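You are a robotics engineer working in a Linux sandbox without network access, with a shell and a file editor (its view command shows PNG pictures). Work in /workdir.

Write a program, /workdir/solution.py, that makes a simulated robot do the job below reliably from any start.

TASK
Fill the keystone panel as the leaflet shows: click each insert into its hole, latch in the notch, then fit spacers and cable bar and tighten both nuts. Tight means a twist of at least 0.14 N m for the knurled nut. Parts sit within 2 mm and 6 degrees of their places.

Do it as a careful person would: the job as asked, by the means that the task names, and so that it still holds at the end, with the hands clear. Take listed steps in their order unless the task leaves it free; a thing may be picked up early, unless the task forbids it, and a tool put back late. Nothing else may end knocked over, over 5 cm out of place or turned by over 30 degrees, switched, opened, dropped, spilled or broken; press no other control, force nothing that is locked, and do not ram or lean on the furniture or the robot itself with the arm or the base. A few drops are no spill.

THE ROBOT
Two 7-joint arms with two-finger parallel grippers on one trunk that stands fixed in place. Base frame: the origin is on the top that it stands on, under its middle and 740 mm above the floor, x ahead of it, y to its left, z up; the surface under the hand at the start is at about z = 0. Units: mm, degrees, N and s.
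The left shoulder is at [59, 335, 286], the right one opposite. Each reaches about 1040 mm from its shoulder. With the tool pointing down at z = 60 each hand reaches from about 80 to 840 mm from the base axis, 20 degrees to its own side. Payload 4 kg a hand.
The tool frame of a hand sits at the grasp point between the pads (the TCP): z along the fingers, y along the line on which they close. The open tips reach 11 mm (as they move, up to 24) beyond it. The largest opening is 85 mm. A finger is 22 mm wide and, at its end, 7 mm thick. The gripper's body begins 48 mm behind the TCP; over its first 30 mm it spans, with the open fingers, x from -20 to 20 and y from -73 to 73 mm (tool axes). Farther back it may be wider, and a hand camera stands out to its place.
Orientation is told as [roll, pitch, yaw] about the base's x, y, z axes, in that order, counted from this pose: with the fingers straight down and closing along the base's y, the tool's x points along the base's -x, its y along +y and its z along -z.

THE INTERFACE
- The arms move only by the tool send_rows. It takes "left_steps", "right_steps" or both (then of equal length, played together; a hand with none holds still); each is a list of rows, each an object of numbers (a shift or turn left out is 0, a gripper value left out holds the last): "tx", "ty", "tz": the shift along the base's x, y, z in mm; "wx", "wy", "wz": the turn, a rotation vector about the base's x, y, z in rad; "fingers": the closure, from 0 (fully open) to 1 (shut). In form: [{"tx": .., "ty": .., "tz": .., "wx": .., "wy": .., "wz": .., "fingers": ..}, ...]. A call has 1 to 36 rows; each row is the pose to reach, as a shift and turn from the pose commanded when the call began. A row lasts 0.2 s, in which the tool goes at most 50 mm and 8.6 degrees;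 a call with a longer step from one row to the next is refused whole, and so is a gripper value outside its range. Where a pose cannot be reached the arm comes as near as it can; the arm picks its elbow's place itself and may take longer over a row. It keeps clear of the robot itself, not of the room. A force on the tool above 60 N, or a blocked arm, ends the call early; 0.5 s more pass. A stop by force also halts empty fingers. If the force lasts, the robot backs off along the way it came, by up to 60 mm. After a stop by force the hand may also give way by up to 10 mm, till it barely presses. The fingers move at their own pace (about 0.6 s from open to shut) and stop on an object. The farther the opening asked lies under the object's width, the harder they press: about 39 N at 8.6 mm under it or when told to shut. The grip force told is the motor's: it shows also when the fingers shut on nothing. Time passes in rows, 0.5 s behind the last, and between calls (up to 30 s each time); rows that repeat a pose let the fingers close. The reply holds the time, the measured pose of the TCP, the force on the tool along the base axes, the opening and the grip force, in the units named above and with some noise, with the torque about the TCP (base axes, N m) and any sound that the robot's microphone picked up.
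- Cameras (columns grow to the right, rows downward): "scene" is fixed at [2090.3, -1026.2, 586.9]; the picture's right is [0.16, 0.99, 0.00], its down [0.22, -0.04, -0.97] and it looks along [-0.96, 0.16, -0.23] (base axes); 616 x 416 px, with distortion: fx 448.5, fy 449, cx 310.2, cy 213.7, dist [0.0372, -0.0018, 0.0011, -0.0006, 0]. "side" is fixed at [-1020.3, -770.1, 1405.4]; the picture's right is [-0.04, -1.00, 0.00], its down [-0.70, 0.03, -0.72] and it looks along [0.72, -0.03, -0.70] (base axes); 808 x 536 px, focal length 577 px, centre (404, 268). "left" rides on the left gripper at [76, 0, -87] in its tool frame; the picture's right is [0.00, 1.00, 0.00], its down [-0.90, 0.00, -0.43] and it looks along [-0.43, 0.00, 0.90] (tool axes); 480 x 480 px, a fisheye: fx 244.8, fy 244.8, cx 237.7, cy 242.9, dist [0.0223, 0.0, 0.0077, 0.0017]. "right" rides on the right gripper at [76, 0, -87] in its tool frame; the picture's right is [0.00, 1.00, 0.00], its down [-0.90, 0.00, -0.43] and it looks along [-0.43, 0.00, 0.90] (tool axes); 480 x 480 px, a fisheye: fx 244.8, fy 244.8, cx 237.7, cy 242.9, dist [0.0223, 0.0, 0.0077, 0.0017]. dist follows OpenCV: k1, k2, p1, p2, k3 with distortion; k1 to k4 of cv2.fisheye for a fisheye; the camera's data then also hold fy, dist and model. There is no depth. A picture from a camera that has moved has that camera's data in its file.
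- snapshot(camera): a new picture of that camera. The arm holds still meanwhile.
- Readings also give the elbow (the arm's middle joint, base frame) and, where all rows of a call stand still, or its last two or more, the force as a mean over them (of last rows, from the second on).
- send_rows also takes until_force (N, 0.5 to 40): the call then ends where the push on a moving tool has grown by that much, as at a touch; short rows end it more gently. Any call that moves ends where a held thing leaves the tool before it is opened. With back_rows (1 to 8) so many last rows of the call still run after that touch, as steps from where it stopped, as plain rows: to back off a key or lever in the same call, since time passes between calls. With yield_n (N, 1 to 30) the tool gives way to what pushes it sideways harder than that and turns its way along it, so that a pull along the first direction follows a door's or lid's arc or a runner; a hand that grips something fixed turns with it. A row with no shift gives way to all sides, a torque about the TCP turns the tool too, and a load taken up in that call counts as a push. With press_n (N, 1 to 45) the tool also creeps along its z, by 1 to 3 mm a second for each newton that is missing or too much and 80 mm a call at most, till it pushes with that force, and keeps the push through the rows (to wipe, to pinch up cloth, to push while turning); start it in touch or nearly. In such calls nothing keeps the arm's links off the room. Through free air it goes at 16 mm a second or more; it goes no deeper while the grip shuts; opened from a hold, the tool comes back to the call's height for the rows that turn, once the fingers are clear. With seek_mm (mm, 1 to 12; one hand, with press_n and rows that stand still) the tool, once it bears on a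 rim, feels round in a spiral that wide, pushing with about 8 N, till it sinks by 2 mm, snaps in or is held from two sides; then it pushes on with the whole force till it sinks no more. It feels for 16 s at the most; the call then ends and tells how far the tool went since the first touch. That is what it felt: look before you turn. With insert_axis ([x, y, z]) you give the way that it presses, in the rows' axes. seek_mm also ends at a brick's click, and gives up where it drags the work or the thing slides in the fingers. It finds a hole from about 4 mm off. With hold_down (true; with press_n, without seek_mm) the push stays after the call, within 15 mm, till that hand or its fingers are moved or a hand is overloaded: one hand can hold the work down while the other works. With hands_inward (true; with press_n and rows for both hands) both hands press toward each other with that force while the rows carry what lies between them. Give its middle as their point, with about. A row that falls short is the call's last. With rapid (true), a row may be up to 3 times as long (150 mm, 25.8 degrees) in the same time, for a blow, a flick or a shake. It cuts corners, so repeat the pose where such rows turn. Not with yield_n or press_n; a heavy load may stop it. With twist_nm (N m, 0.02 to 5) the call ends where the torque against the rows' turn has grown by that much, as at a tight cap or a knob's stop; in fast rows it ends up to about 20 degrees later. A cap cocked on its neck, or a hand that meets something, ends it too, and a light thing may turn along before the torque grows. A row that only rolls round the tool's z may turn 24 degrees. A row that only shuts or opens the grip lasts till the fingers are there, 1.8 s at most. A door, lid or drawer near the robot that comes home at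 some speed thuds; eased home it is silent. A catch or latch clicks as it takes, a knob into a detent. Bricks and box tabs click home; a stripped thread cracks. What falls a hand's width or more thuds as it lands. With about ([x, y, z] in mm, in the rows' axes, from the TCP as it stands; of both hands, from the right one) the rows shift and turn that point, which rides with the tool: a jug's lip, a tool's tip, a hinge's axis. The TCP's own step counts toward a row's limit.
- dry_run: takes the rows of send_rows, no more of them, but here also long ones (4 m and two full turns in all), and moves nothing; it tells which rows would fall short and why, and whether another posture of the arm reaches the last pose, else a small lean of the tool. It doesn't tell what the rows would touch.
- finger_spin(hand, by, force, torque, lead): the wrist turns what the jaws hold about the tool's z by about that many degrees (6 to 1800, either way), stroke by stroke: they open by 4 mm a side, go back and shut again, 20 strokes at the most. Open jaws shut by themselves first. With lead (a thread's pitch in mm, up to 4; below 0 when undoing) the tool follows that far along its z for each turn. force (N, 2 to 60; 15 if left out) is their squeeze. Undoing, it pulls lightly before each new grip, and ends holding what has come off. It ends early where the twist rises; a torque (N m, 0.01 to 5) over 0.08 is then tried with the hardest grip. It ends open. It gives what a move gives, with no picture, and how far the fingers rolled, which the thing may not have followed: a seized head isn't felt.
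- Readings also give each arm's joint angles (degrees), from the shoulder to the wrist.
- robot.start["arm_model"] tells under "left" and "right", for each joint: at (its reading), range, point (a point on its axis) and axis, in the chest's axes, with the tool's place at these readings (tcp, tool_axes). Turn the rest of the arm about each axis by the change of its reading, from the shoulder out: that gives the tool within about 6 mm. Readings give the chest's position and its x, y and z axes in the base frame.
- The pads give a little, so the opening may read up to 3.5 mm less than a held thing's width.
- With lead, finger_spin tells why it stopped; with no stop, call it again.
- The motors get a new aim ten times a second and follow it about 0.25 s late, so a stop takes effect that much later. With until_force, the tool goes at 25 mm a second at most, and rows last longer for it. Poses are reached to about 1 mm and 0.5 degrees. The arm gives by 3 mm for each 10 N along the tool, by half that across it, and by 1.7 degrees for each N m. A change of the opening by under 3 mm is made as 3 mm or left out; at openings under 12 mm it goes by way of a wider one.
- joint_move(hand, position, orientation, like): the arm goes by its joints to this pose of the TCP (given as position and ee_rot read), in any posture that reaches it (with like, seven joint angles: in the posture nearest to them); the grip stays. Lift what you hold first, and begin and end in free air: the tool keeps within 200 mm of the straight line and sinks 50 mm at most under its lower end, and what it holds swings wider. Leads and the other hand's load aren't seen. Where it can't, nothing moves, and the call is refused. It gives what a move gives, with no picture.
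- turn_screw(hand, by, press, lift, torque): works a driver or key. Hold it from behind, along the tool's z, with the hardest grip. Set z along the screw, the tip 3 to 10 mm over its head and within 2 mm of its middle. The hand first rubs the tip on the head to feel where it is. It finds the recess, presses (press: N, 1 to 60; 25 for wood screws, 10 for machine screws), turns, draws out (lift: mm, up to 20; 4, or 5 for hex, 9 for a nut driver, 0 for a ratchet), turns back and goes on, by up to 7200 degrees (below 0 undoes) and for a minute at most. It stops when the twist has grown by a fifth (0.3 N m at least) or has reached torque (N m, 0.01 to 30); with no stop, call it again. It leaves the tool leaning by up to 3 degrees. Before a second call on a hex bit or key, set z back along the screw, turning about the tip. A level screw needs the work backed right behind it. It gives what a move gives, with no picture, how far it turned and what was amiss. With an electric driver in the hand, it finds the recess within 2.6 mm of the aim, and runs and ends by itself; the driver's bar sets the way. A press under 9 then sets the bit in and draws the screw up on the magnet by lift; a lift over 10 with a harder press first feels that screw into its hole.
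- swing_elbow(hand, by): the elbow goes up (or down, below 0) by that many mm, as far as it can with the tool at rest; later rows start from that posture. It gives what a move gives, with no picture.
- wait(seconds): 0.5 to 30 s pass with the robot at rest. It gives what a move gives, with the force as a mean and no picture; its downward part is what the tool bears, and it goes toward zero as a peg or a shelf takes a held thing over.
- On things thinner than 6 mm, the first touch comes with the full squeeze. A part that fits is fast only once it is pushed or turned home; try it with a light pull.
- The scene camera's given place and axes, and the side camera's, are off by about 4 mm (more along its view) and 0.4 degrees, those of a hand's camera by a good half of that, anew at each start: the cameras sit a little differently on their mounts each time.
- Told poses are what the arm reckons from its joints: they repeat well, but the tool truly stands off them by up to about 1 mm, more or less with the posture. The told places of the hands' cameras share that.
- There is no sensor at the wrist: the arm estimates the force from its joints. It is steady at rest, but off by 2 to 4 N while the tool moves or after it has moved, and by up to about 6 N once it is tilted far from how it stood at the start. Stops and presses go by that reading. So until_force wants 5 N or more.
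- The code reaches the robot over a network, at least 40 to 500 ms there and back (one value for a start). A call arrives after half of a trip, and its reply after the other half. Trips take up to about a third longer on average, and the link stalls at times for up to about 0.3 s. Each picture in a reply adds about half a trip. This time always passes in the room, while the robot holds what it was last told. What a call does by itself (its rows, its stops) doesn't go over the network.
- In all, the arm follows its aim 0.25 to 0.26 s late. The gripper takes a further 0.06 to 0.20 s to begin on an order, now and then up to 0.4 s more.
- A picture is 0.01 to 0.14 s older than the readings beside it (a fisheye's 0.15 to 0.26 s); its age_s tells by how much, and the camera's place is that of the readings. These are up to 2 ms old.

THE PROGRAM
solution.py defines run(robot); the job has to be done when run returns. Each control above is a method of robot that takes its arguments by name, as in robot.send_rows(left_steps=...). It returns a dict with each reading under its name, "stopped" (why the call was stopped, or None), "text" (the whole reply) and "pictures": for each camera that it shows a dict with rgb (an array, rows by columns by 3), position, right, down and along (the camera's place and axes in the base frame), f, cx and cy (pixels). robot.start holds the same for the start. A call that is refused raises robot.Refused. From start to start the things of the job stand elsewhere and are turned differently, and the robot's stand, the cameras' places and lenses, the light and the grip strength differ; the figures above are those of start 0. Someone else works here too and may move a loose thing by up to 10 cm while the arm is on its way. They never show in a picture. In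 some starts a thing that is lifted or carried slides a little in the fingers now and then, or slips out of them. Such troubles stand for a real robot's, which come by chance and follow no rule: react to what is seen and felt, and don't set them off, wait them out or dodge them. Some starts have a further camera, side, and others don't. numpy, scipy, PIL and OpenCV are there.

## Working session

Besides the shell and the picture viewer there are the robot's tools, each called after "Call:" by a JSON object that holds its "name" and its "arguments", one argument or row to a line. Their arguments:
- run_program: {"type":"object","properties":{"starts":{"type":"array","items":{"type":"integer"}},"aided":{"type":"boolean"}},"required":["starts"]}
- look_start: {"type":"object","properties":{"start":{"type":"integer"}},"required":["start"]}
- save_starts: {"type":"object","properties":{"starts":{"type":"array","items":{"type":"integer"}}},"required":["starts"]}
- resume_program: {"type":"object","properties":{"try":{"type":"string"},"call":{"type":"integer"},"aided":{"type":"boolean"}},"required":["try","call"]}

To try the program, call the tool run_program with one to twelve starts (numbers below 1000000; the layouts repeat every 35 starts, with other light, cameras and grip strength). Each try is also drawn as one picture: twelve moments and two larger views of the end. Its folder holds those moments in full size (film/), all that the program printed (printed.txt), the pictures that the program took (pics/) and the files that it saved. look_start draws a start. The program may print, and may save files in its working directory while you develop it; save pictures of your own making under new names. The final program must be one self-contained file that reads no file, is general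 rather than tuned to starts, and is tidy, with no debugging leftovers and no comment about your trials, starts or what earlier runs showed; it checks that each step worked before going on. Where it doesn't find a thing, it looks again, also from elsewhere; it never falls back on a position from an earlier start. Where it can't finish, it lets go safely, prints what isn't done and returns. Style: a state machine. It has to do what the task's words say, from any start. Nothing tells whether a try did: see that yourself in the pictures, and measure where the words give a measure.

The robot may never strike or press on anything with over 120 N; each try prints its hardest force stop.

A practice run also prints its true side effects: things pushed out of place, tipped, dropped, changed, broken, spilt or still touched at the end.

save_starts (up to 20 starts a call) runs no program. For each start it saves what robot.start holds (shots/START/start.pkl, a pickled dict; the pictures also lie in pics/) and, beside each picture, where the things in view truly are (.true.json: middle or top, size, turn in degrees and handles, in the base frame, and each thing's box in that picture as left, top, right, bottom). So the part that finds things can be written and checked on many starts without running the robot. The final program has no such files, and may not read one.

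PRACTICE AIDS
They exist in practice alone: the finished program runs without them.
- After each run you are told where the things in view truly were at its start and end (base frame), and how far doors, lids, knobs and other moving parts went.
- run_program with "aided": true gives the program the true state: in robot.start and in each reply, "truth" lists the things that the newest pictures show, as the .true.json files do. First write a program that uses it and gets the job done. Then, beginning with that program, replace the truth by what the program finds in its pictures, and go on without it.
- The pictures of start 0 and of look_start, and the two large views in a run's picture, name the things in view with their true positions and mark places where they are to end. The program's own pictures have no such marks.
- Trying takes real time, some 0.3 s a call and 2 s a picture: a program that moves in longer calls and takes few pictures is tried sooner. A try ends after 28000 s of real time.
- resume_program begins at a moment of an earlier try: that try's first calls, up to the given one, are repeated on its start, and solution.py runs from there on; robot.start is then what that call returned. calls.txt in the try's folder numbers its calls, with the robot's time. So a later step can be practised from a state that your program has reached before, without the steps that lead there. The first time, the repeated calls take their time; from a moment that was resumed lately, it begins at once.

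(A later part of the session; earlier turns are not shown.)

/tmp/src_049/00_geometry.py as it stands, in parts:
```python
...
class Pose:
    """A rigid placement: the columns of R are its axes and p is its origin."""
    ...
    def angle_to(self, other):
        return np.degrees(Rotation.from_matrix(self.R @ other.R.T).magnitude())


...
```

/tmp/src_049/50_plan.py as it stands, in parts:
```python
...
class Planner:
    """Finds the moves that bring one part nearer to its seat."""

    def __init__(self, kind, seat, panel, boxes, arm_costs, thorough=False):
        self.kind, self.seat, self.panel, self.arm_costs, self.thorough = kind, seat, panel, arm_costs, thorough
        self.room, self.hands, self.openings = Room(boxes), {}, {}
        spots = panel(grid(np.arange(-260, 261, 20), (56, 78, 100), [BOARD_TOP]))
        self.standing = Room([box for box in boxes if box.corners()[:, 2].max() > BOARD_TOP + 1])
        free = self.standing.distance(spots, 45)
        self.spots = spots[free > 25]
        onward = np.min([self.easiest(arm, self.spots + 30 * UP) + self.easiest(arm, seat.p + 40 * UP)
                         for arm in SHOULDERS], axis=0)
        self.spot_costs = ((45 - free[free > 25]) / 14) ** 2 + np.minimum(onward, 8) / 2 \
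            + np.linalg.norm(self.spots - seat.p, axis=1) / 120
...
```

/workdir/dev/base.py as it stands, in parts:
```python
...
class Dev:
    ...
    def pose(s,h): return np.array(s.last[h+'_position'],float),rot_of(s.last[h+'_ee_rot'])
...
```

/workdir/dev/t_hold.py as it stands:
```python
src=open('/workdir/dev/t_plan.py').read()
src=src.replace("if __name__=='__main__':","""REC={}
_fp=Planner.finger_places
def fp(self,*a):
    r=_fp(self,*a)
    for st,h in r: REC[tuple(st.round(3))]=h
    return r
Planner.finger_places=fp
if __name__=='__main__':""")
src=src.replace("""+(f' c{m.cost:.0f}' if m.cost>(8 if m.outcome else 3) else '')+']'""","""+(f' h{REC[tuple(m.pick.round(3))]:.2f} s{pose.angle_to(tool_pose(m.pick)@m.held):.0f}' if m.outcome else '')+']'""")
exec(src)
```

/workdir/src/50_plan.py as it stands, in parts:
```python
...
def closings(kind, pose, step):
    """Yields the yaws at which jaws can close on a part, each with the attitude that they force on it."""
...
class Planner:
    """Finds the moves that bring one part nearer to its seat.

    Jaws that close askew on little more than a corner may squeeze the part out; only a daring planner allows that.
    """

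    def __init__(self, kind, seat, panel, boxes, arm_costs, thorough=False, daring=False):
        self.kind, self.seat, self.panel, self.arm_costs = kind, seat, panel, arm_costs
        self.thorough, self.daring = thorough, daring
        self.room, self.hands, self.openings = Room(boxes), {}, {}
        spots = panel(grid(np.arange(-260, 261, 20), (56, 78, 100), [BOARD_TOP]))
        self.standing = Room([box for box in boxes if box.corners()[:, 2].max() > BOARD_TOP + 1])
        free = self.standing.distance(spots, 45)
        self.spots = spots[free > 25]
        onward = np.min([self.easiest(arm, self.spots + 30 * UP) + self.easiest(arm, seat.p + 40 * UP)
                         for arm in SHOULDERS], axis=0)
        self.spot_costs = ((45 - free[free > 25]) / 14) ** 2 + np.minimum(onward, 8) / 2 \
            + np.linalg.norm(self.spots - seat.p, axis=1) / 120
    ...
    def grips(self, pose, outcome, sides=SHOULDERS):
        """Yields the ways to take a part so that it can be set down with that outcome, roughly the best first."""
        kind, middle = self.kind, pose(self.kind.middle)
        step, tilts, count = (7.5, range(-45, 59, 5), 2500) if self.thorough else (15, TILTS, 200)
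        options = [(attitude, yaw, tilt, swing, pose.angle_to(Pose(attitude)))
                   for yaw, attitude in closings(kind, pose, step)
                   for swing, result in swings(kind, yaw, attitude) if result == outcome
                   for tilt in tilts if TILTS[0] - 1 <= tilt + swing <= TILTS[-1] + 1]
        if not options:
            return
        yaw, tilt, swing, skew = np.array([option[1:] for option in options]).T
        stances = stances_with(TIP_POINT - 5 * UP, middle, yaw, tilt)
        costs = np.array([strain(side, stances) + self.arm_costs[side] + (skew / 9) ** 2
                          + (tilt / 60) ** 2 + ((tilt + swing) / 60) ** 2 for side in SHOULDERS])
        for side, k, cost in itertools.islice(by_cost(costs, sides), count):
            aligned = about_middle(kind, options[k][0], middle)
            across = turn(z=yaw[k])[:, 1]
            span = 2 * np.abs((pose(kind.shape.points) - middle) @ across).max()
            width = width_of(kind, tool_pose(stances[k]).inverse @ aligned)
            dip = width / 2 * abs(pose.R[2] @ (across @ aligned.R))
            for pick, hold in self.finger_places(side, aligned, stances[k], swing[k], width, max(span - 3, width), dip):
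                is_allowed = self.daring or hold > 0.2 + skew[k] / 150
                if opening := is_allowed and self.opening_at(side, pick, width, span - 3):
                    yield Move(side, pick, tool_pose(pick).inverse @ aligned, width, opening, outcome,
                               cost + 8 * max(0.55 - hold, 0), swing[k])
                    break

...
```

Call:
{"name": "run_program", "arguments": {
  "starts": [392,427,462,497]
}}

```text
start 392: the program ran to its end; ended at 1453 s after 879 calls; force stops 0; side effects: none; picture: runs/051_start392/film.png
truly, at the start (base frame, mm): bar spacer middle [449.0, -10.0, 34.0], turned -110.0 degrees; bar spacer middle [719.0, -13.0, 20.0], turned 96.0 degrees; cable bar middle [370.0, 36.0, 26.0], turned 0.0 degrees; panel jack middle [213.0, -162.0, 9.0], turned 135.0 degrees; panel jack middle [124.0, 47.0, 23.0], turned 130.0 degrees; panel jack middle [230.0, -26.0, 31.0], turned 12.0 degrees; coax coupler middle [398.0, -26.0, 31.0], turned -5.0 degrees; panel jack middle [438.0, -173.0, 9.0], turned -28.0 degrees; panel jack middle [197.0, 24.0, 23.0], turned -169.0 degrees; panel jack middle [484.0, -16.0, 23.0], turned 0.0 degrees; blanking insert middle [63.0, -12.0, 11.0], turned 150.0 degrees; knurled nut middle [714.0, -75.0, 8.0], turned -70.0 degrees; knurled nut middle [641.0, 5.0, 22.0], turned -153.0 degrees; keystone panel leaflet middle [370.0, 170.0, 133.0], turned 0.0 degrees; keystone panel middle [370.0, -100.0, 41.0], turned 0.0 degrees; panel work board middle [370.0, -38.0, 14.0], turned 0.0 degrees
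truly, at the end (base frame, mm): bar spacer middle [258.0, -100.0, 36.0], turned -96.0 degrees; bar spacer middle [482.0, -101.0, 36.0], turned 96.0 degrees; cable bar middle [371.0, -100.0, 59.0], turned 0.0 degrees; panel jack middle [286.0, -100.0, 32.0], turned 0.0 degrees; panel jack middle [310.0, -100.0, 32.0], turned -1.0 degrees; panel jack middle [334.0, -100.0, 32.0], turned 0.0 degrees; coax coupler middle [358.0, -100.0, 32.0], turned -1.0 degrees; panel jack middle [382.0, -100.0, 32.0], turned 0.0 degrees; panel jack middle [406.0, -101.0, 32.0], turned 0.0 degrees; panel jack middle [430.0, -101.0, 33.0], turned 0.0 degrees; blanking insert middle [454.0, -101.0, 26.0], turned -1.0 degrees; knurled nut middle [482.0, -101.0, 69.0], turned -88.0 degrees; knurled nut middle [258.0, -99.0, 69.0], turned -150.0 degrees; panel work board middle [370.0, -38.0, 14.0], turned 0.0 degrees; keystone panel middle [370.0, -100.0, 41.0], turned 0.0 degrees; keystone panel leaflet middle [370.0, 170.0, 133.0], turned 0.0 degrees
The panel is filled and both nuts are tight.
calls 879 pics 168 t 1453.2 cpu 76

start 427: the program ran to its end; ended at 1650 s after 974 calls; force stops 0; side effects: none; picture: runs/051_start427/film.png
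truly, at the start (base frame, mm): bar spacer middle [449.0, -10.0, 34.0], turned -110.0 degrees; bar spacer middle [719.0, -13.0, 20.0], turned 96.0 degrees; cable bar middle [370.0, 36.0, 26.0], turned 0.0 degrees; panel jack middle [213.0, -162.0, 9.0], turned 135.0 degrees; panel jack middle [124.0, 47.0, 23.0], turned 130.0 degrees; panel jack middle [230.0, -26.0, 31.0], turned 12.0 degrees; coax coupler middle [398.0, -26.0, 31.0], turned -5.0 degrees; panel jack middle [438.0, -173.0, 9.0], turned -28.0 degrees; panel jack middle [197.0, 24.0, 23.0], turned -169.0 degrees; panel jack middle [484.0, -16.0, 23.0], turned 0.0 degrees; blanking insert middle [63.0, -12.0, 11.0], turned 150.0 degrees; knurled nut middle [714.0, -75.0, 8.0], turned -70.0 degrees; knurled nut middle [641.0, 5.0, 22.0], turned -153.0 degrees; keystone panel leaflet middle [370.0, 170.0, 133.0], turned 0.0 degrees; keystone panel middle [370.0, -100.0, 41.0], turned 0.0 degrees; panel work board middle [370.0, -38.0, 14.0], turned 0.0 degrees
truly, at the end (base frame, mm): bar spacer middle [258.0, -99.0, 36.0], turned -95.0 degrees; bar spacer middle [482.0, -101.0, 36.0], turned 97.0 degrees; cable bar middle [371.0, -99.0, 59.0], turned 0.0 degrees; panel jack middle [287.0, -100.0, 33.0], turned 0.0 degrees; panel jack middle [310.0, -100.0, 32.0], turned 0.0 degrees; panel jack middle [334.0, -100.0, 32.0], turned 0.0 degrees; coax coupler middle [358.0, -100.0, 32.0], turned 0.0 degrees; panel jack middle [383.0, -100.0, 32.0], turned 0.0 degrees; panel jack middle [406.0, -100.0, 32.0], turned 0.0 degrees; panel jack middle [430.0, -101.0, 32.0], turned 0.0 degrees; blanking insert middle [454.0, -101.0, 26.0], turned 0.0 degrees; knurled nut middle [482.0, -100.0, 69.0], turned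 -76.0 degrees; knurled nut middle [258.0, -99.0, 69.0], turned -169.0 degrees; panel work board middle [370.0, -38.0, 14.0], turned 0.0 degrees; keystone panel middle [370.0, -100.0, 41.0], turned 0.0 degrees; keystone panel leaflet middle [370.0, 170.0, 133.0], turned 0.0 degrees
ALIGN: the blanking insert slid in the fingers
LOCATE: the nut is not where it was last seen
The panel is filled and both nuts are tight.
calls 974 pics 186 t 1650.2 cpu 91

start 462: the program ran to its end; ended at 1829 s after 1192 calls; force stops 0; side effects: none; picture: runs/051_start462/film.png
truly, at the start (base frame, mm): bar spacer middle [449.0, -10.0, 34.0], turned -110.0 degrees; bar spacer middle [719.0, -13.0, 20.0], turned 96.0 degrees; cable bar middle [370.0, 36.0, 26.0], turned 0.0 degrees; panel jack middle [213.0, -162.0, 9.0], turned 135.0 degrees; panel jack middle [124.0, 47.0, 23.0], turned 130.0 degrees; panel jack middle [230.0, -26.0, 31.0], turned 12.0 degrees; coax coupler middle [398.0, -26.0, 31.0], turned -5.0 degrees; panel jack middle [438.0, -173.0, 9.0], turned -28.0 degrees; panel jack middle [197.0, 24.0, 23.0], turned -169.0 degrees; panel jack middle [484.0, -16.0, 23.0], turned 0.0 degrees; blanking insert middle [63.0, -12.0, 11.0], turned 150.0 degrees; knurled nut middle [714.0, -75.0, 8.0], turned -70.0 degrees; knurled nut middle [641.0, 5.0, 22.0], turned -153.0 degrees; keystone panel leaflet middle [370.0, 170.0, 133.0], turned 0.0 degrees; panel work board middle [370.0, -38.0, 14.0], turned 0.0 degrees; keystone panel middle [370.0, -100.0, 41.0], turned 0.0 degrees
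truly, at the end (base frame, mm): bar spacer middle [258.0, -100.0, 36.0], turned -95.0 degrees; bar spacer middle [481.0, -101.0, 36.0], turned 96.0 degrees; cable bar middle [370.0, -100.0, 59.0], turned 0.0 degrees; panel jack middle [286.0, -100.0, 32.0], turned -1.0 degrees; panel jack middle [310.0, -100.0, 32.0], turned 0.0 degrees; panel jack middle [334.0, -100.0, 32.0], turned -1.0 degrees; coax coupler middle [358.0, -101.0, 32.0], turned 0.0 degrees; panel jack middle [382.0, -100.0, 33.0], turned 0.0 degrees; panel jack middle [406.0, -101.0, 32.0], turned 0.0 degrees; panel jack middle [430.0, -101.0, 32.0], turned 0.0 degrees; blanking insert middle [454.0, -101.0, 26.0], turned 0.0 degrees; knurled nut middle [482.0, -101.0, 69.0], turned -90.0 degrees; knurled nut middle [258.0, -100.0, 69.0], turned -149.0 degrees; panel work board middle [370.0, -38.0, 14.0], turned 0.0 degrees; keystone panel middle [370.0, -100.0, 41.0], turned 0.0 degrees; keystone panel leaflet middle [370.0, 170.0, 133.0], turned 0.0 degrees
SET_DOWN: the right arm was stopped: stopped in row 13 (right hand): the held thing left the tool; the commanded pose is now the measured one
PICK: the fingers met something at the blanking insert
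PICK: the fingers met something at the blanking insert
PICK: the fingers met something at the blanking insert
SET_DOWN: the right arm was stopped: stopped in row 10 (right hand): the held thing left the tool; the commanded pose is now the measured one
SET_DOWN: the right arm was stopped: stopped in row 12 (right hand): the held thing left the tool; the commanded pose is now the measured one
The panel is filled and both nuts are tight.
calls 1192 pics 251 t 1829.3 cpu 129

start 497: the program ran to its end; ended at 1584 s after 933 calls; force stops 0; side effects: none; picture: runs/051_start497/film.png
truly, at the start (base frame, mm): bar spacer middle [449.0, -10.0, 34.0], turned -110.0 degrees; bar spacer middle [719.0, -13.0, 20.0], turned 96.0 degrees; cable bar middle [370.0, 36.0, 26.0], turned 0.0 degrees; panel jack middle [213.0, -162.0, 9.0], turned 135.0 degrees; panel jack middle [124.0, 47.0, 23.0], turned 130.0 degrees; panel jack middle [230.0, -26.0, 31.0], turned 12.0 degrees; coax coupler middle [398.0, -26.0, 31.0], turned -5.0 degrees; panel jack middle [438.0, -173.0, 9.0], turned -28.0 degrees; panel jack middle [197.0, 24.0, 23.0], turned -169.0 degrees; panel jack middle [484.0, -16.0, 23.0], turned 0.0 degrees; blanking insert middle [63.0, -12.0, 11.0], turned 150.0 degrees; knurled nut middle [714.0, -75.0, 8.0], turned -70.0 degrees; knurled nut middle [641.0, 5.0, 22.0], turned -153.0 degrees; keystone panel leaflet middle [370.0, 170.0, 133.0], turned 0.0 degrees; keystone panel middle [370.0, -100.0, 41.0], turned 0.0 degrees; panel work board middle [370.0, -38.0, 14.0], turned 0.0 degrees
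truly, at the end (base frame, mm): bar spacer middle [258.0, -100.0, 36.0], turned -96.0 degrees; bar spacer middle [482.0, -101.0, 36.0], turned 97.0 degrees; cable bar middle [370.0, -100.0, 59.0], turned 0.0 degrees; panel jack middle [286.0, -100.0, 32.0], turned 0.0 degrees; panel jack middle [310.0, -100.0, 32.0], turned 0.0 degrees; panel jack middle [334.0, -100.0, 32.0], turned 0.0 degrees; coax coupler middle [358.0, -100.0, 32.0], turned 0.0 degrees; panel jack middle [382.0, -100.0, 32.0], turned 0.0 degrees; panel jack middle [406.0, -100.0, 32.0], turned -1.0 degrees; panel jack middle [430.0, -101.0, 32.0], turned 0.0 degrees; blanking insert middle [454.0, -101.0, 26.0], turned 0.0 degrees; knurled nut middle [482.0, -101.0, 69.0], turned -92.0 degrees; knurled nut middle [258.0, -99.0, 69.0], turned -149.0 degrees; panel work board middle [370.0, -38.0, 14.0], turned 0.0 degrees; keystone panel middle [370.0, -100.0, 41.0], turned 0.0 degrees; keystone panel leaflet middle [370.0, 170.0, 133.0], turned 0.0 degrees
SET_DOWN: the right arm was stopped: stopped in row 12 (right hand): the held thing left the tool; the commanded pose is now the measured one
The panel is filled and both nuts are tight.
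calls 933 pics 180 t 1583.6 cpu 96
```

```bash
cd /workdir; for s in 392 427 497; do echo == $s; grep -n -i -E "shove|lowered" runs/051_start$s/log.txt | cut -c1-200; done; echo == 462; n=$(grep -n -i "blank" runs/051_start462/log.txt | sed -n 1p | cut -d: -f1); grep -n -i -E "shove|lowered|met some|left the tool" runs/051_start462/log.txt | cut -c1-200; wc -l runs/051_start462/log.txt
```

```text
== 392
== 427
== 497
== 462
230:!! SET_DOWN: the right arm was stopped: stopped in row 13 (right hand): the held thing left the tool; the commanded pose is now the measured one
311:!! PICK: the fingers met something at the blanking insert
335:!! PICK: the fingers met something at the blanking insert
362:!! PICK: the fingers met something at the blanking insert
406:!! SET_DOWN: the right arm was stopped: stopped in row 10 (right hand): the held thing left the tool; the commanded pose is now the measured one
441:!! SET_DOWN: the right arm was stopped: stopped in row 12 (right hand): the held thing left the tool; the commanded pose is now the measured one
598 runs/051_start462/log.txt
```

```bash
cd /workdir; sed -n 282,400p runs/051_start462/log.txt | cut -c1-230; for s in 392 427 497; do echo == $s; grep -E "^ *(move|grip|change)" runs/051_start$s/log.txt | cut -c1-200 | head -0;  done
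```

```text
SET_DOWN purple jack call 567 pic 112 t 736.8 cpu 65 right J[ 33  46 -26 108  82  50  47]
    elbow 105 [-20.  80. -62.  68.   8.  69. 102.] [ -3.  66. -16.  69. -37.  76. 132.] None
    set down 0.3 1.0
LOCATE purple jack call 574 pic 112 t 750.4 cpu 65 right J[ -4  65 -17  68 -36  78 130]
    sighting [160.5  57.2  30.7] tilt 0 yaw -150 e 0.58 f 1.39 lead 140
PLAN purple jack call 585 pic 115 t 763.7 cpu 66 right J[ 42  54  33  76 -22  68  37]
    move right out 0 pick [ 531.  -44.   60. -150.    0.] place [ 430. -101.   61.   -0.    0.] w 20 o 32 c 2.9
PICK purple jack call 588 pic 115 t 768.0 cpu 66 right J[ 50  48  36  82 -31  60  22]
    last look [-0.15  0.06  0.16] 1.34 0.54
    grip 20.1 20 [-0.04 -0.53  0.15]
    in hand d [-0.81 -0.24  0.  ] rot [ 0.   -0.26  0.02] e [ 0.6 39.6]
ALIGN purple jack call 595 pic 117 t 775.0 cpu 66 right J[ 50  48  35  82 -30  59  21]
    in hand d [-0.82 -0.03 -0.05] rot [ 0.   -2.52 -0.01] e [ 0.48 39.6 ]
    panel [ 0.57 -0.18  0.02] -0.3 [  0.33 175.  ]
    aimed [-0.58  0.41  3.23 -0.   -0.16]
CLICK purple jack call 604 pic 118 t 788.5 cpu 66 right J[ 29  35  -4 107   3  38 145]
    entered 2.9 -0.3 [-0.38  0.21]
    pushed 2.1 18.4 snap [-4.7 -1.3]
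CHECK purple jack call 610 pic 118 t 797.3 cpu 67 right J[ 28  33  -5 106   4  42 144]
    panel [ 0.27  0.29 -0.06] -0.11 [  0.51 291.  ]
    check [60.5  0.2 31.7] tilt 1 yaw -1 e 0.54 f 1.38 lead inf 0.4 1.0
CHOOSE purple jack call 616 pic 120 t 803.0 cpu 67 right J[ 29  45   0  87   0  48 135]
LOCATE blanking insert call 616 pic 120 t 803.0 cpu 67 right J[ 29  45   0  87   0  48 135]
    sighting [-307.4   87.7   11.9] tilt 179 yaw 151 e 0.38 f 0.79 lead 65
PLAN blanking insert call 625 pic 123 t 813.9 cpu 68 right J[ 43  33 -16 121 -14  29 105]
    move right out 3 pick [ 78. -11.  28. 361.  45.] place [541. -55.  41. 315.  44.] w 20 o 34 c 17.2
    elbow 35 [ 30.  53. -35. 115. -14.  44. 134.] [ 45.  47. -12. 116. -35.  52. 156.] None
PICK blanking insert call 629 pic 123 t 823.9 cpu 72 right J[ 45  47 -12 116 -35  52 156]
    last look [ 0.02 -0.13  0.04] 0.55 0.36
!! PICK: the fingers met something at the blanking insert
RECOVER blanking insert call 632 pic 124 t 826.1 cpu 72 right J[ 45  47 -12 116 -35  52 156]
SURVEY blanking insert call 634 pic 124 t 828.9 cpu 72 right J[ 45  42 -12 116 -34  56 152]
    bar [  1. 136.  25.] 1.0 0.61 1.27
    claim nut [78. 90. 24.] 408 0.22 0.95
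    claim nut [346.  26.   8.] 837 0.76 1.08
    claim nut [357.  87.   9.] 106 0.12 0.02
    claim nut [272. 105.  21.] 588 0.52 0.79
    claim nut [-313.   94.    9.] 156 0.24 -0.04
    claim blanking insert [-307.   87.   11.] 579 0.46 0.54
    claim spacer [80. 90. 34.] 1007 0.73 1.42
    claim spacer [345.  23.  20.] 106 0.06 0.11
    claim spacer [350.  86.  20.] 866 0.59 1.03
    claim spacer [282.  98.  22.] 209 0.19 0.15
    claim spacer [-324.  105.   20.] 78 0.18 -0.12
    found [('blanking insert', 579, np.float64(0.46), np.float64(0.54)), ('spacer', 1007, np.float64(0.73), np.float64(1.42)), ('spacer', 866, np.float64(0.59), np.float64(1.03)), ('nut', 837, np.float64(0.76), np.float64(1.08)), 
    survey 10 [('bla', (-307, 87, 11)), ('spa', (80, 90, 34)), ('spa', (350, 86, 20)), ('cab', (1, 136, 25)), ('nut', (272, 105, 21)), ('nut', (346, 26, 8))]
CHOOSE blanking insert call 664 pic 134 t 851.8 cpu 77 right J[ 57  16   4 131 -26  38 118]
LOCATE blanking insert call 664 pic 134 t 851.8 cpu 77 right J[ 57  16   4 131 -26  38 118]
    sighting [-307.2   87.5   11.8] tilt 179 yaw 150 e 0.37 f 0.72 lead 65
PLAN blanking insert call 673 pic 137 t 865.4 cpu 77 right J[ 52  31  -4 122 -26  30 117]
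    move right out 3 pick [ 77. -12.  27. 360.  45.] place [540. -55.  41. 315.  44.] w 20 o 34 c 16.8
PICK blanking insert call 676 pic 137 t 873.1 cpu 81 right J[ 38  49 -23 116 -26  48 146]
    last look [ 0.09 -0.01  0.32] 0.42 0.27
!! PICK: the fingers met something at the blanking insert
RECOVER blanking insert call 679 pic 138 t 875.5 cpu 81 right J[ 37  50 -23 116 -26  47 147]
SURVEY blanking insert call 681 pic 138 t 878.2 cpu 81 right J[ 37  44 -23 116 -27  52 145]
    bar [  0. 136.  26.] 1.0 0.58 1.25
    claim nut [79. 89. 23.] 377 0.19 0.85
    claim nut [345.  25.  10.] 428 0.29 0.82
    claim nut [356.  87.   9.] 133 0.12 0.13
    claim nut [271. 105.  21.] 663 0.54 0.98
    claim nut [-311.   85.   23.] 134 0.16 0.04
    claim nut [  6. -29.  23.] 98 0.17 -0.1
    claim blanking insert [-307.   87.   11.] 564 0.44 0.54
    claim spacer [80. 90. 34.] 977 0.65 1.44
    claim spacer [356.  18.   8.] 42 0.17 -0.17
    claim spacer [349.  86.  20.] 914 0.58 1.23
    claim spacer [279. 116.  21.] 119 0.19 -0.04
    claim spacer [-320.   92.   34.] 49 0.18 -0.2
    claim spacer [ 13. -32.  21.] 125 0.27 -0.12
    found [('blanking insert', 564, np.float64(0.44), np.float64(0.54)), ('spacer', 977, np.float64(0.65), np.float64(1.44)), ('spacer', 914, np.float64(0.58), np.float64(1.23)), ('nut', 663, np.float64(0.54), np.float64(0.98)), (
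    survey 10 [('bla', (-307, 87, 11)), ('spa', (80, 90, 34)), ('spa', (349, 86, 20)), ('cab', (0, 136, 26)), ('nut', (271, 105, 21)), ('nut', (345, 25, 10))]
CHOOSE blanking insert call 711 pic 148 t 901.8 cpu 86 right J[ 49  17 -10 127 -20  39 107]
LOCATE blanking insert call 711 pic 148 t 901.8 cpu 86 right J[ 49  17 -10 127 -20  39 107]
    sighting [-307.4   87.7   11.8] tilt 179 yaw 150 e 0.38 f 0.79 lead 78
PLAN blanking insert call 720 pic 151 t 914.9 cpu 87 right J[ 44  32 -15 121 -15  29 106]
    move right out 3 pick [ 78. -11.  28. 360.  45.] place [541. -56.  41. 315.  45.] w 20 o 34 c 17.2
    elbow 32 [ 30.  53. -34. 116. -15.  44. 135.] [ 46.  47. -10. 116. -36.  52. 157.] None
PICK blanking insert call 724 pic 151 t 924.5 cpu 91 right J[ 46  47 -10 116 -36  52 157]
    last look [ 0.09 -0.05  0.22] 0.44 0.32
!! PICK: the fingers met something at the blanking insert
RECOVER blanking insert call 727 pic 152 t 927.0 cpu 91 right J[ 46  47 -11 116 -36  52 157]
SURVEY blanking insert call 729 pic 152 t 929.7 cpu 91 right J[ 45  42 -11 116 -35  56 153]
    bar [  0. 135.  26.] 1.0 0.52 1.2
    claim nut [77. 91. 24.] 341 0.16 0.74
    claim nut [345.  24.  10.] 429 0.28 0.83
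    claim nut [352.  86.  10.] 132 0.11 0.15
    claim nut [271. 105.  22.] 649 0.47 1.05
    claim nut [-310.   94.    9.] 134 0.18 0.0
    claim nut [ 66. -29.  23.] 63 0.11 -0.09
    claim nut [13. 15. 33.] 17 0.09 -0.21
    claim nut [ 19. -32.  23.] 177 0.28 -0.07
    claim blanking insert [-307.   87.   11.] 637 0.45 0.66
    claim spacer [80. 90. 34.] 1000 0.61 1.36
    claim spacer [355.  17.   8.] 62 0.15 -0.1
    claim spacer [349.  87.  20.] 862 0.51 1.1
    claim spacer [271. 103.  34.] 153 0.13 0.12
    claim spacer [-321.  105.   20.] 56 0.12 -0.1
    claim spacer [ 62. -31.  20.] 192 0.32 -0.05
    claim spacer [21. 14. 34.] -50 0.06 -0.26
    claim spacer [ -2. -33.  31.] 199 0.36 -0.08
    found [('blanking insert', 637, np.float64(0.45), np.float64(0.66)), ('spacer', 1000, np.float64(0.61), np.float64(1.36)), ('spacer', 862, np.float64(0.51), np.float64(1.1)), ('nut', 649, np.float64(0.47), np.float64(1.05)), (
    survey 10 [('bla', (-307, 87, 11)), ('spa', (80, 90, 34)), ('spa', (349, 87, 20)), ('cab', (0, 135, 26)), ('nut', (271, 105, 22)), ('nut', (345, 24, 10))]
CHOOSE blanking insert call 759 pic 162 t 954.3 cpu 96 right J[ 54  18   1 124 -23  42 115]
LOCATE blanking insert call 759 pic 162 t 954.3 cpu 96 right J[ 54  18   1 124 -23  42 115]
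    sighting [-307.1   87.3   11.6] tilt 179 yaw 151 e 0.35 f 0.63 lead 67
    sighting [-307.1   87.3   11.6] tilt 179 yaw 150 e 0.38 f 0.75 lead 79
PLAN blanking insert call 771 pic 166 t 970.9 cpu 98 right J[ 72  26  -3 137   4  16 117]
    move right out 3 pick [ 78. -15.  31. 345.  55.] place [538. -58.  44. 300.  55.] w 20 o 35 c 12.2
    elbow 31 [ 22.  58. -30. 121. -33.  41. 151.] [ 36.  53. -10. 122. -49.  52. 168.] None
PICK blanking insert call 775 pic 166 t 981.7 cpu 102 right J[ 36  53 -10 122 -49  52 168]
    last look [ 0.   -0.46  0.2 ] 0.96 0.25
    grip 21.1 20.0 [-0.28  0.46  0.26]
SET_DOWN blanking insert call 781 pic 167 t 987.2 cpu 102 right J[ 28  59 -21 121 -42  43 162]
    set down 1.1 3.1
LOCATE blanking insert call 789 pic 167 t 1000.3 cpu 103 right J[ -3  64 -16  70 -36  75 130]
    sighting [160.4  57.3  24.9] tilt 180 yaw 108 e 0.53 f 1.22 lead 82
PLAN blanking insert call 800 pic 170 t 1013.8 cpu 103 right J[ 43  55  34  76 -24  68  37]
    move right out 2 pick [541. -59.  41. 123. -40.] place [517. -37.  40. 150.  50.] w 20 o 35 c 7.9
== 392
== 427
== 497
```

```bash
cd /workdir; for d in runs/*_start{7,42,77,252,287,322,392,427,497}; do [ -f $d/log.txt ] || continue; echo == $d; grep -A7 -E "^PLAN blank" $d/log.txt | grep -E "move .* pick \[ *[5-9][0-9]\. |grip|!!|shove" | head -3 | cut -c1-160;  grep -B1 -m1 -E "^PLAN blank" $d/log.txt | head -1; done; sed -n 1,17p src/10_fixture.py; grep -n "class Hand" -A62 src/*.py | cut -d- -f3- | head -100
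```

```text
== runs/019_start7
    move right out 3 pick [ 78. -13.  31. 354.  50.] place [521. -33.  45. 315.  50.] w 20 o 35 c 14.8
    grip 20.9 20.0 [-0.1  -0.79  0.63]
    grip 20.4 20.0 [0.12 0.09 0.19]
    sighting [-307.4   87.2   11.4] tilt 180 yaw 151 e 0.31 f 0.62 lead 39 err [-1.1  0.5  0.4] true tilt 180 yaw 150.0
== runs/045_start252
    shove right 30 [-291.   87.   31.] [-0.1 45. ] [ -0. -55.   0.   0.   0.]
    shoved [ -0.5 -53.9  -1.7  -0.    0. ] None
    move right out 3 pick [ 66. -64.  27. 162. -40.] place [516. -28.  42. 135. -38.] w 20 o 29 c 5.3
    sighting [-308.    88.    11.1] tilt 179 yaw 150 e 0.38 f 0.77 lead 58
== runs/046_start287
    move right out 3 pick [ 78. -11.  30. 361.  45.] place [541. -55.  45. 315.  44.] w 20 o 34 c 18.6
    grip 20.0 20.0 [ 0.34 -0.93  1.38]
!! SET_DOWN: the right arm was stopped: stopped in row 7 (right hand): the held thing left the tool; the commanded pose is now the measured one
    sighting [-307.5   87.7   11. ] tilt 179 yaw 151 e 0.35 f 0.45 lead 51
== runs/046_start322
    move right out 3 pick [ 78. -15.  32. 346.  55.] place [537. -57.  45. 300.  55.] w 20 o 30 c 12.3
    grip 20.5 20.0 [ 0.32  0.92 -0.54]
    grip 20.5 20.0 [ 0.21  0.21 -0.54]
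    sighting [-306.9   87.8   12.1] tilt 179 yaw 151 e 0.38 f 0.74 lead 54
== runs/051_start392
    move right out 3 pick [ 78. -13.  31. 353.  45.] place [521. -33.  44. 315.  44.] w 20 o 35 c 13.9
    grip 20.9 20.0 [0.52 0.15 0.15]
    grip 21.2 20.0 [0.63 0.41 0.49]
    sighting [-307.5   87.7   11.7] tilt 180 yaw 151 e 0.35 f 0.56 lead 59
== runs/051_start427
    move right out 3 pick [ 77. -13.  31. 353.  45.] place [520. -32.  44. 315.  45.] w 20 o 30 c 13.9
    grip 20.8 20.0 [0.86 0.51 0.14]
    grip 21.1 20.0 [-0.34  0.08 -0.16]
    sighting [-307.    88.5   11.7] tilt 180 yaw 150 e 0.39 f 0.83 lead 62
== runs/051_start497
    move right out 3 pick [ 77. -14.  31. 353.  45.] place [519. -33.  43. 315.  45.] w 20 o 30 c 13.5
    grip 20.9 20.0 [-0.15 -0.37  0.52]
    grip 21.2 20.0 [0.81 0.13 0.15]
    sighting [-306.2   87.8   12.6] tilt 180 yaw 151 e 0.37 f 0.79 lead 57


# ---------------------------------------------------------------- the work board and what stands round it

BOARD_TOP = 14.0
BOARD_XS, BOARD_YS = (-290, 290), (-38, 162)
PLATE_TOP, FRAME_TOP, STUD_TOP = 16.0, 24.0, 68.0
HOLE_XS = 24.0 * (np.arange(8) - 3.5)
HOLE_OUTLINE = ((7.35, (-8.07, 8.07)), (4, (-10.8, -8.07)))     # half the width and the ys of a hole and its notch
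STUD_XS = (-112.0, 112.0)
BAR_REST_TOP = 23.0

MAST = pillar(0, 0, 51, (0, 50)) + [Box((-25, 25), (-25, 25), (50, 92)), Box((-105, 74), (-24, 24), (92, 115)),
                                    Box((-150, 22), (-20, 20), (115, 900))]
PEDESTALS = [box for y in (-330, 330) for box in pillar(60, y, 46, (0, 230))
             + [Box((-5, 60), (y - 35, y + 35), (0, 115)), Box((5, 115), (y - 55, y + 55), (230, 345))]]
ROBOT_BOXES = MAST + PEDESTALS
src/40_arm.py:93:class Hand:
    """Points on a hand with a given opening and load, each with the margin that it needs."""

    def __init__(self, side, gap, load=()):
        spacings, margins = np.repeat([[4, 6, 9, 14], [0, 0.5, 3, 6]], 2, axis=1)
        fingers = zip(finger_boxes(gap, tip_length(gap - 16)), spacings, margins)
        knuckles = np.interp(gap, (0, OPEN_GAP), (63, 75))
        groups = [(HAND_BODY_SKIN, 8.0), (Box((-20, 20), (-knuckles, knuckles), (-100, -48)).skin(14), 6.0)] \
            + [(box.skin(6), 0.0) for box in load] \
            + [(box.skin(spacing), margin) for box, spacing, margin in fingers]
        self.side, self.points = side, np.vstack([points for points, _ in groups])
        self.margins = np.concatenate([np.full(len(points), margin) for points, margin in groups])

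    def clearance(self, room, stances, thinning=1):
        """How far the hand and the forearm stay from the room at each stance, beyond their margins."""
        stances = np.atleast_2d(stances)
        points = self.points[::thinning] @ tool_axes(stances).transpose(0, 2, 1) + stances[:, None, :3]
        arm = Posture(self.side, stances)
        forearm = SHOULDERS[self.side] + arm.wrist - np.multiply.outer([60, 130, 200], arm.forearm)
        return np.minimum((room.distance(points) - self.margins[::thinning]).min(1),
                          room.distance(forearm, 90).min(0) - 60)


def subdivided(stances, shift, angle):
    """The way through the stances in steps of at most that shift and angle, without its start."""
    steps = []
    for a, b in zip(stances, stances[1:]):
        size = max(np.linalg.norm((b - a)[:3]) / shift, np.linalg.norm((b - a)[3:]) / angle)
        if size > 1e-6:
            steps.extend(np.linspace(a, b, int(np.ceil(size)) + 1)[1:])
    return np.array(steps or [stances[-1]])


def unwound(stances):
    """The same stances, with no jump of a whole turn from one to the next."""
    stances = np.vstack(stances)
    stances[:, 3] = np.unwrap(stances[:, 3], period=360)
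    return stances


def courses(side, start, goal, radii):
    """Yields courses between two stances: the straight one, then arcs round the shoulder."""
    share = np.linspace(0, 1, 11)
    straight, hump = start + share[:, None] * (goal - start), np.minimum(1.6 * np.sin(np.pi * share), 1)
    yield straight
    ends = wrist_of(side, straight[[0, -1]])
    bearing = np.radians(np.interp(share, (0, 1), heading(ends)))
    radius = np.interp(share, (0, 1), np.hypot(ends[:, 0], ends[:, 1]))
    for middle_radius, middle_tilt in itertools.product((radius, *radii), (straight[:, 4], 0)):
        arc = straight.copy()
        arc[:, 4] += hump * (middle_tilt - arc[:, 4])
        arc[:, :2] += (radius + hump * (middle_radius - radius))[:, None] * np.c_[np.cos(bearing), np.sin(bearing)] \
            - wrist_of(side, arc)[:, :2]
        yield arc


def doorway(hand, room, stance, needed):
    """The stance itself if the hand can rise freely from it, else one beside it from which it can."""
    def headroom(stance):
        return hand.clearance(room, raised(stance, np.array([50, 85, 120]))).min()
    if headroom(stance) > 9:
        return stance
    asides = [stance + np.r_[turn(z=bearing) @ [50, 0, 15], 0, 0] for bearing in range(0, 360, 30)]
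```

```bash
cd /workdir; cp /tmp/src_049/50_plan.py src/50_plan.py; python3 - <<'E'
p='src/50_plan.py';s=open(p).read()
s=s.replace('''    """Finds the moves that bring one part nearer to its seat."""

    def __init__(self, kind, seat, panel, boxes, arm_costs, thorough=False):
        self.kind, self.seat, self.panel, self.arm_costs, self.thorough = kind, seat, panel, arm_costs, thorough
''','''    """Finds the moves that bring one part nearer to its seat.

    Jaws that close far askew to a part may squeeze it out; only a daring planner allows that.
    """

    def __init__(self, kind, seat, panel, boxes, arm_costs, thorough=False, daring=False):
        self.kind, self.seat, self.panel, self.arm_costs = kind, seat, panel, arm_costs
        self.thorough, self.most_skew = thorough, 90 if daring else 26
''')
s=s.replace('''                   for yaw, attitude in closings(kind, pose, step)
''','''                   for yaw, attitude in closings(kind, pose, step) if pose.angle_to(Pose(attitude)) < self.most_skew
''')
open(p,'w').write(s)
E
diff -r /tmp/src_049 src; grep -h -A1 -E "^LOCATE purple" runs/*_start{30,100,135,170,240,310,345}/log.txt 2>/dev/null| grep sighting | head; (python3 dev/t252b.py | cut -c1-150 &  python3 dev/t_hold.py "[7,30,34]"; wait)
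```

```text
diff -r /tmp/src_049/50_plan.py src/50_plan.py
69c69
<     """Finds the moves that bring one part nearer to its seat."""
---
>     """Finds the moves that bring one part nearer to its seat.
71,72c71,76
<     def __init__(self, kind, seat, panel, boxes, arm_costs, thorough=False):
<         self.kind, self.seat, self.panel, self.arm_costs, self.thorough = kind, seat, panel, arm_costs, thorough
---
>     Jaws that close far askew to a part may squeeze it out; only a daring planner allows that.
>     """
> 
>     def __init__(self, kind, seat, panel, boxes, arm_costs, thorough=False, daring=False):
>         self.kind, self.seat, self.panel, self.arm_costs = kind, seat, panel, arm_costs
>         self.thorough, self.most_skew = thorough, 90 if daring else 26
161c165
<                    for yaw, attitude in closings(kind, pose, step)
---
>                    for yaw, attitude in closings(kind, pose, step) if pose.angle_to(Pose(attitude)) < self.most_skew
diff -r /tmp/src_049/60_job.py src/60_job.py
262c262,263
<         return Planner(self.part.kind, self.seat_of(self.part), self.panel, self.boxes(self.part), arm_costs, thorough)
---
>         return Planner(self.part.kind, self.seat_of(self.part), self.panel, self.boxes(self.part), arm_costs, thorough,
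>                        daring=self.part.setbacks > 2)
    sighting [99.5 78.3 30.9] tilt 1 yaw 14 e 0.56 f 1.39 lead 111 err [-0.7  0.3 -0.1] true tilt 0 yaw 14.0
    sighting [-307.8   -3.8   18.4] tilt 62 yaw 17 e 0.42 f 1.38 lead 113
    sighting [99.5 79.  31.5] tilt 0 yaw 14 e 0.61 f 1.40 lead 117
    sighting [-308.5   -3.4   17.2] tilt 60 yaw 77 e 0.55 f 1.41 lead 172 err [ 0.1 -1.   0.2] true tilt 61 yaw 76.0
    sighting [99.3 79.8 31.6] tilt 0 yaw -16 e 0.55 f 1.41 lead 130 err [0.  0.1 0.6] true tilt 0 yaw -16.0
    sighting [-307.8   -4.    16.3] tilt 66 yaw 70 e 0.54 f 1.37 lead 138 err [ 0.1 -1.  -0.7] true tilt 61 yaw 76.0
    sighting [97.8 80.8 31.3] tilt 0 yaw -1 e 0.55 f 1.40 lead 162 err [ 0.6 -0.1  0.3] true tilt 0 yaw -1.0
    sighting [-307.5   -3.6   15.7] tilt 67 yaw 68 e 0.48 f 1.33 lead 135
    sighting [98.8 79.5 31.5] tilt 0 yaw -0 e 0.62 f 1.40 lead 156
7: blu[1 -40>50 h0.51 s0][0 -7>-7] gre[2 -15>-15 h0.58 s0][1 -40>50 h0.51 s0][0 -7>-7] yel[0 -7>-7] coa ora[2 -8>-8 h0.64 s0][1 -40>50 h0.51 s0] red[1 -40>50 h0.51 s0] pur[2 -8>-8 h0.64 s0][1 -40>50 h0.51 s0] bla[3 58>58 h0.22 s15][2 -40>50 h0.40 s0][1 -35>55 h0.60 s0] spa[0 -7>-7] spa[0 7>7] cab nut nut 24 19s
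30: blu[1 -35>55 h0.38 s0][L0] gre[L2 -25>-25 h0.60 s0][1 -40>50 h0.51 s0][L0] yel[L0] coa[L0] ora[L2 -15>-15 h0.64 s0][1 -40>50 h0.51 s0][0 -7>-7] red[2 -25>-25 h0.28 s0][1 -40>50 h0.51 s0][0 -7>-7] purT[2 -10>20 h0.27 s15][1 -40>50 h0.51 s0][0 -7>-7] bla[1 -35>55 h0.60 s15][0 -7>-7] spa[1 0>0 h1.00 s0][L0] spa[0 -7>-7] cab[0 -7>-7] nut[1 -8>-8 h0.61 s0][L0] nut[1 -15>-15 h0.97 s0] 26 19s
0 [ 62.08 -12.39  11.77] 5.7 [('right', 3, [77.4, -16.1, 31.9, 346.4, 55.0], np.float64(20.0), np.float64(34.7), np.float64(12.5)), ('right', 3, [77.4
1 [ 61.84 -12.5   11.25] 5.4 [('right', 3, [77.1, -16.3, 31.4, 346.2, 55.0], np.float64(20.0), np.float64(34.8), np.float64(12.6)), ('right', 3, [77.1
2 [ 61.72 -12.66  11.38] 8.1 [('right', 3, [76.5, -15.6, 31.1, 348.8, 55.0], np.float64(20.0), np.float64(34.6), np.float64(15.8)), ('right', 3, [76.5
dx-1 [ 60.84 -12.5   11.25] 5.0 [('right', 3, [76.9, -16.5, 30.2, 346.2, 55.0], np.float64(20.0), np.float64(29.8), np.float64(12.4)), ('right', 3, [7
dx0.6 [ 62.44 -12.5   11.25] 4.6 [('right', 3, [77.1, -16.1, 31.0, 346.2, 55.0], np.float64(20.0), np.float64(34.8), np.float64(12.4)), ('right', 3, [
dx1.2 [ 63.04 -12.5   11.25] 4.4 [('right', 3, [77.9, -16.2, 31.4, 346.2, 58.0], np.float64(20.0), np.float64(34.8), np.float64(12.8)), ('right', 3, [
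dx2 [ 63.84 -12.5   11.25] 4.5 [('right', 3, [77.3, -15.8, 30.1, 346.2, 55.0], np.float64(20.0), np.float64(29.8), np.float64(11.8)), ('right', 3, [77
[[-0.0, -55.0, 0.0], [-0.0, -40.0, 0.0], [-0.0, -25.0, 0.0], [-28.0, -48.0, 0.0], [-20.0, -35.0, 0.0], [-13.0, -22.0, 0.0]]
[('right', 30, [79.2, -13.3, 34.4, -180.0, -45.0], [-0.0, -55.0]), ('right', 30, [79.2, -13.3, 35.9, -180.0, -45.0], [-0.0, -55.0]), ('right', 30, [79
[[-0.0, -55.0, 0.0], [-0.0, -40.0, 0.0], [-0.0, -25.0, 0.0], [-28.0, -48.0, 0.0], [-20.0, -35.0, 0.0], [-13.0, -22.0, 0.0]]
[('right', 30, [79.0, -13.4, 35.2, -180.0, -45.0], [-0.0, -55.0]), ('right', 30, [79.0, -13.4, 36.7, -180.0, -45.0], [-0.0, -55.0]), ('right', 30, [79
[[-0.0, -55.0, 0.0], [-0.0, -40.0, 0.0], [-0.0, -25.0, 0.0], [-28.0, -48.0, 0.0], [-20.0, -35.0, 0.0], [-13.0, -22.0, 0.0]]
[('right', 30, [78.8, -13.4, 35.4, -180.0, -45.0], [-0.0, -55.0]), ('right', 30, [78.8, -13.4, 36.9, -180.0, -45.0], [-0.0, -55.0]), ('right', 30, [78
34: blu[1 -35>55 h0.51 s0] gre[2 0>0 h0.80 s0][1 -40>50 h0.51 s0] yel coa ora[1 -35>55 h0.51 s0] red[1 -40>50 h0.51 s0] pur[2 -25>-25 h0.56 s0][1 -40>50 h0.51 s0] bla[1 -35>55 h0.22 s0] spa spa cab nut[1 25>25 h0.97 s0] nut[2 0>-43 h0.58 s23][1 -35>55 h0.58 s0] 24 10s
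```

```bash
cd /workdir; for d in runs/*_start{30,65,100,135,170,205,240,275,310,345}; do [ -f $d/log.txt ] || continue; echo == $d; awk '/sighting \[-30[5-9]\.. +-[2-5]\./{f=1} f&&/sighting|move |grip|!!|change/{print; n++} n>5{exit}' $d/log.txt | cut -c1-140; done
```

```text
== runs/019_start30
    sighting [-307.3   -2.9   18.3] tilt 62 yaw 16 e 0.48 f 1.40 lead 133 err [-0.5 -0.1  1.3] true tilt 60 yaw 76.0
    move right out 1 pick [ 80. -82.  36. 161. -45.] place [ 419. -299.   43.  105.   14.] w 20 o 40 c 14.0
    grip 17.2 20.0 [0.94 0.19 0.38]
    sighting [99.5 78.3 30.9] tilt 1 yaw 14 e 0.56 f 1.39 lead 111 err [-0.7  0.3 -0.1] true tilt 0 yaw 14.0
    move right out 0 pick [ 425. -311.   61.  194.   -7.] place [ 341. -341.   62.  135.   -7.] w 20 o 32 c 2.2
    grip 20.0 20 [ 0.96  0.07 -0.09]
== runs/021_start135
    sighting [-307.8   -3.8   18.4] tilt 62 yaw 17 e 0.42 f 1.38 lead 113
    move right out 1 pick [ 84. -83.  38. 162. -45.] place [ 420. -299.   47.  105.   13.] w 20 o 40 c 13.6
    grip 17.2 20.0 [-0.36 -0.22  0.09]
    sighting [99.5 79.  31.5] tilt 0 yaw 14 e 0.61 f 1.40 lead 117
    move right out 0 pick [ 427. -310.   62.  194.   -7.] place [ 342. -341.   62.  135.   -7.] w 20 o 32 c 2.1
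    grip 20.4 20 [0.35 0.65 0.09]
== runs/039_start170
    sighting [-308.5   -3.4   17.2] tilt 60 yaw 77 e 0.55 f 1.41 lead 172 err [ 0.1 -1.   0.2] true tilt 61 yaw 76.0
    move right out 1 pick [ 83. -82.  36. 167. -45.] place [ 426. -301.   47.   75.   10.] w 17 o 41 c 18.1
    grip 17.2 16.6 [-0.03  0.94  0.01]
    sighting [99.3 79.8 31.6] tilt 0 yaw -16 e 0.55 f 1.41 lead 130 err [0.  0.1 0.6] true tilt 0 yaw -16.0
    move right out 0 pick [ 427. -312.   62.  164.   -7.] place [ 342. -342.   62.  135.   -7.] w 20 o 32 c 1.8
    grip 20.0 20 [0.73 0.38 0.15]
== runs/040_start170
    sighting [-307.8   -4.    16.3] tilt 66 yaw 70 e 0.54 f 1.37 lead 138 err [ 0.1 -1.  -0.7] true tilt 61 yaw 76.0
    move right out 1 pick [ 81. -83.  32. 160. -40.] place [ 423. -300.   42.   90.   20.] w 17 o 41 c 20.7
    grip 17.2 16.6 [-0.2  -0.19  0.19]
    sighting [97.8 80.8 31.3] tilt 0 yaw -1 e 0.55 f 1.40 lead 162 err [ 0.6 -0.1  0.3] true tilt 0 yaw -1.0
    move right out 0 pick [ 427. -309.   62.  179.   -7.] place [ 342. -342.   62.  135.   -7.] w 20 o 32 c 2.0
    grip 20.0 20 [0.04 0.18 0.64]
== runs/043_start240
    sighting [-307.5   -3.6   15.7] tilt 67 yaw 68 e 0.48 f 1.33 lead 135
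    move right out 1 pick [ 81. -84.  31. 158. -40.] place [ 423. -302.   43.   90.   22.] w 17 o 36 c 21.9
    grip 17.3 16.6 [ 0.31 -0.22  0.63]
    sighting [98.8 79.5 31.5] tilt 0 yaw -0 e 0.62 f 1.40 lead 156
    move right out 0 pick [ 426. -311.   62.  180.   -7.] place [ 342. -342.   62.  135.   -7.] w 20 o 32 c 2.0
    grip 20.0 20 [-0.34  0.24  1.04]
```

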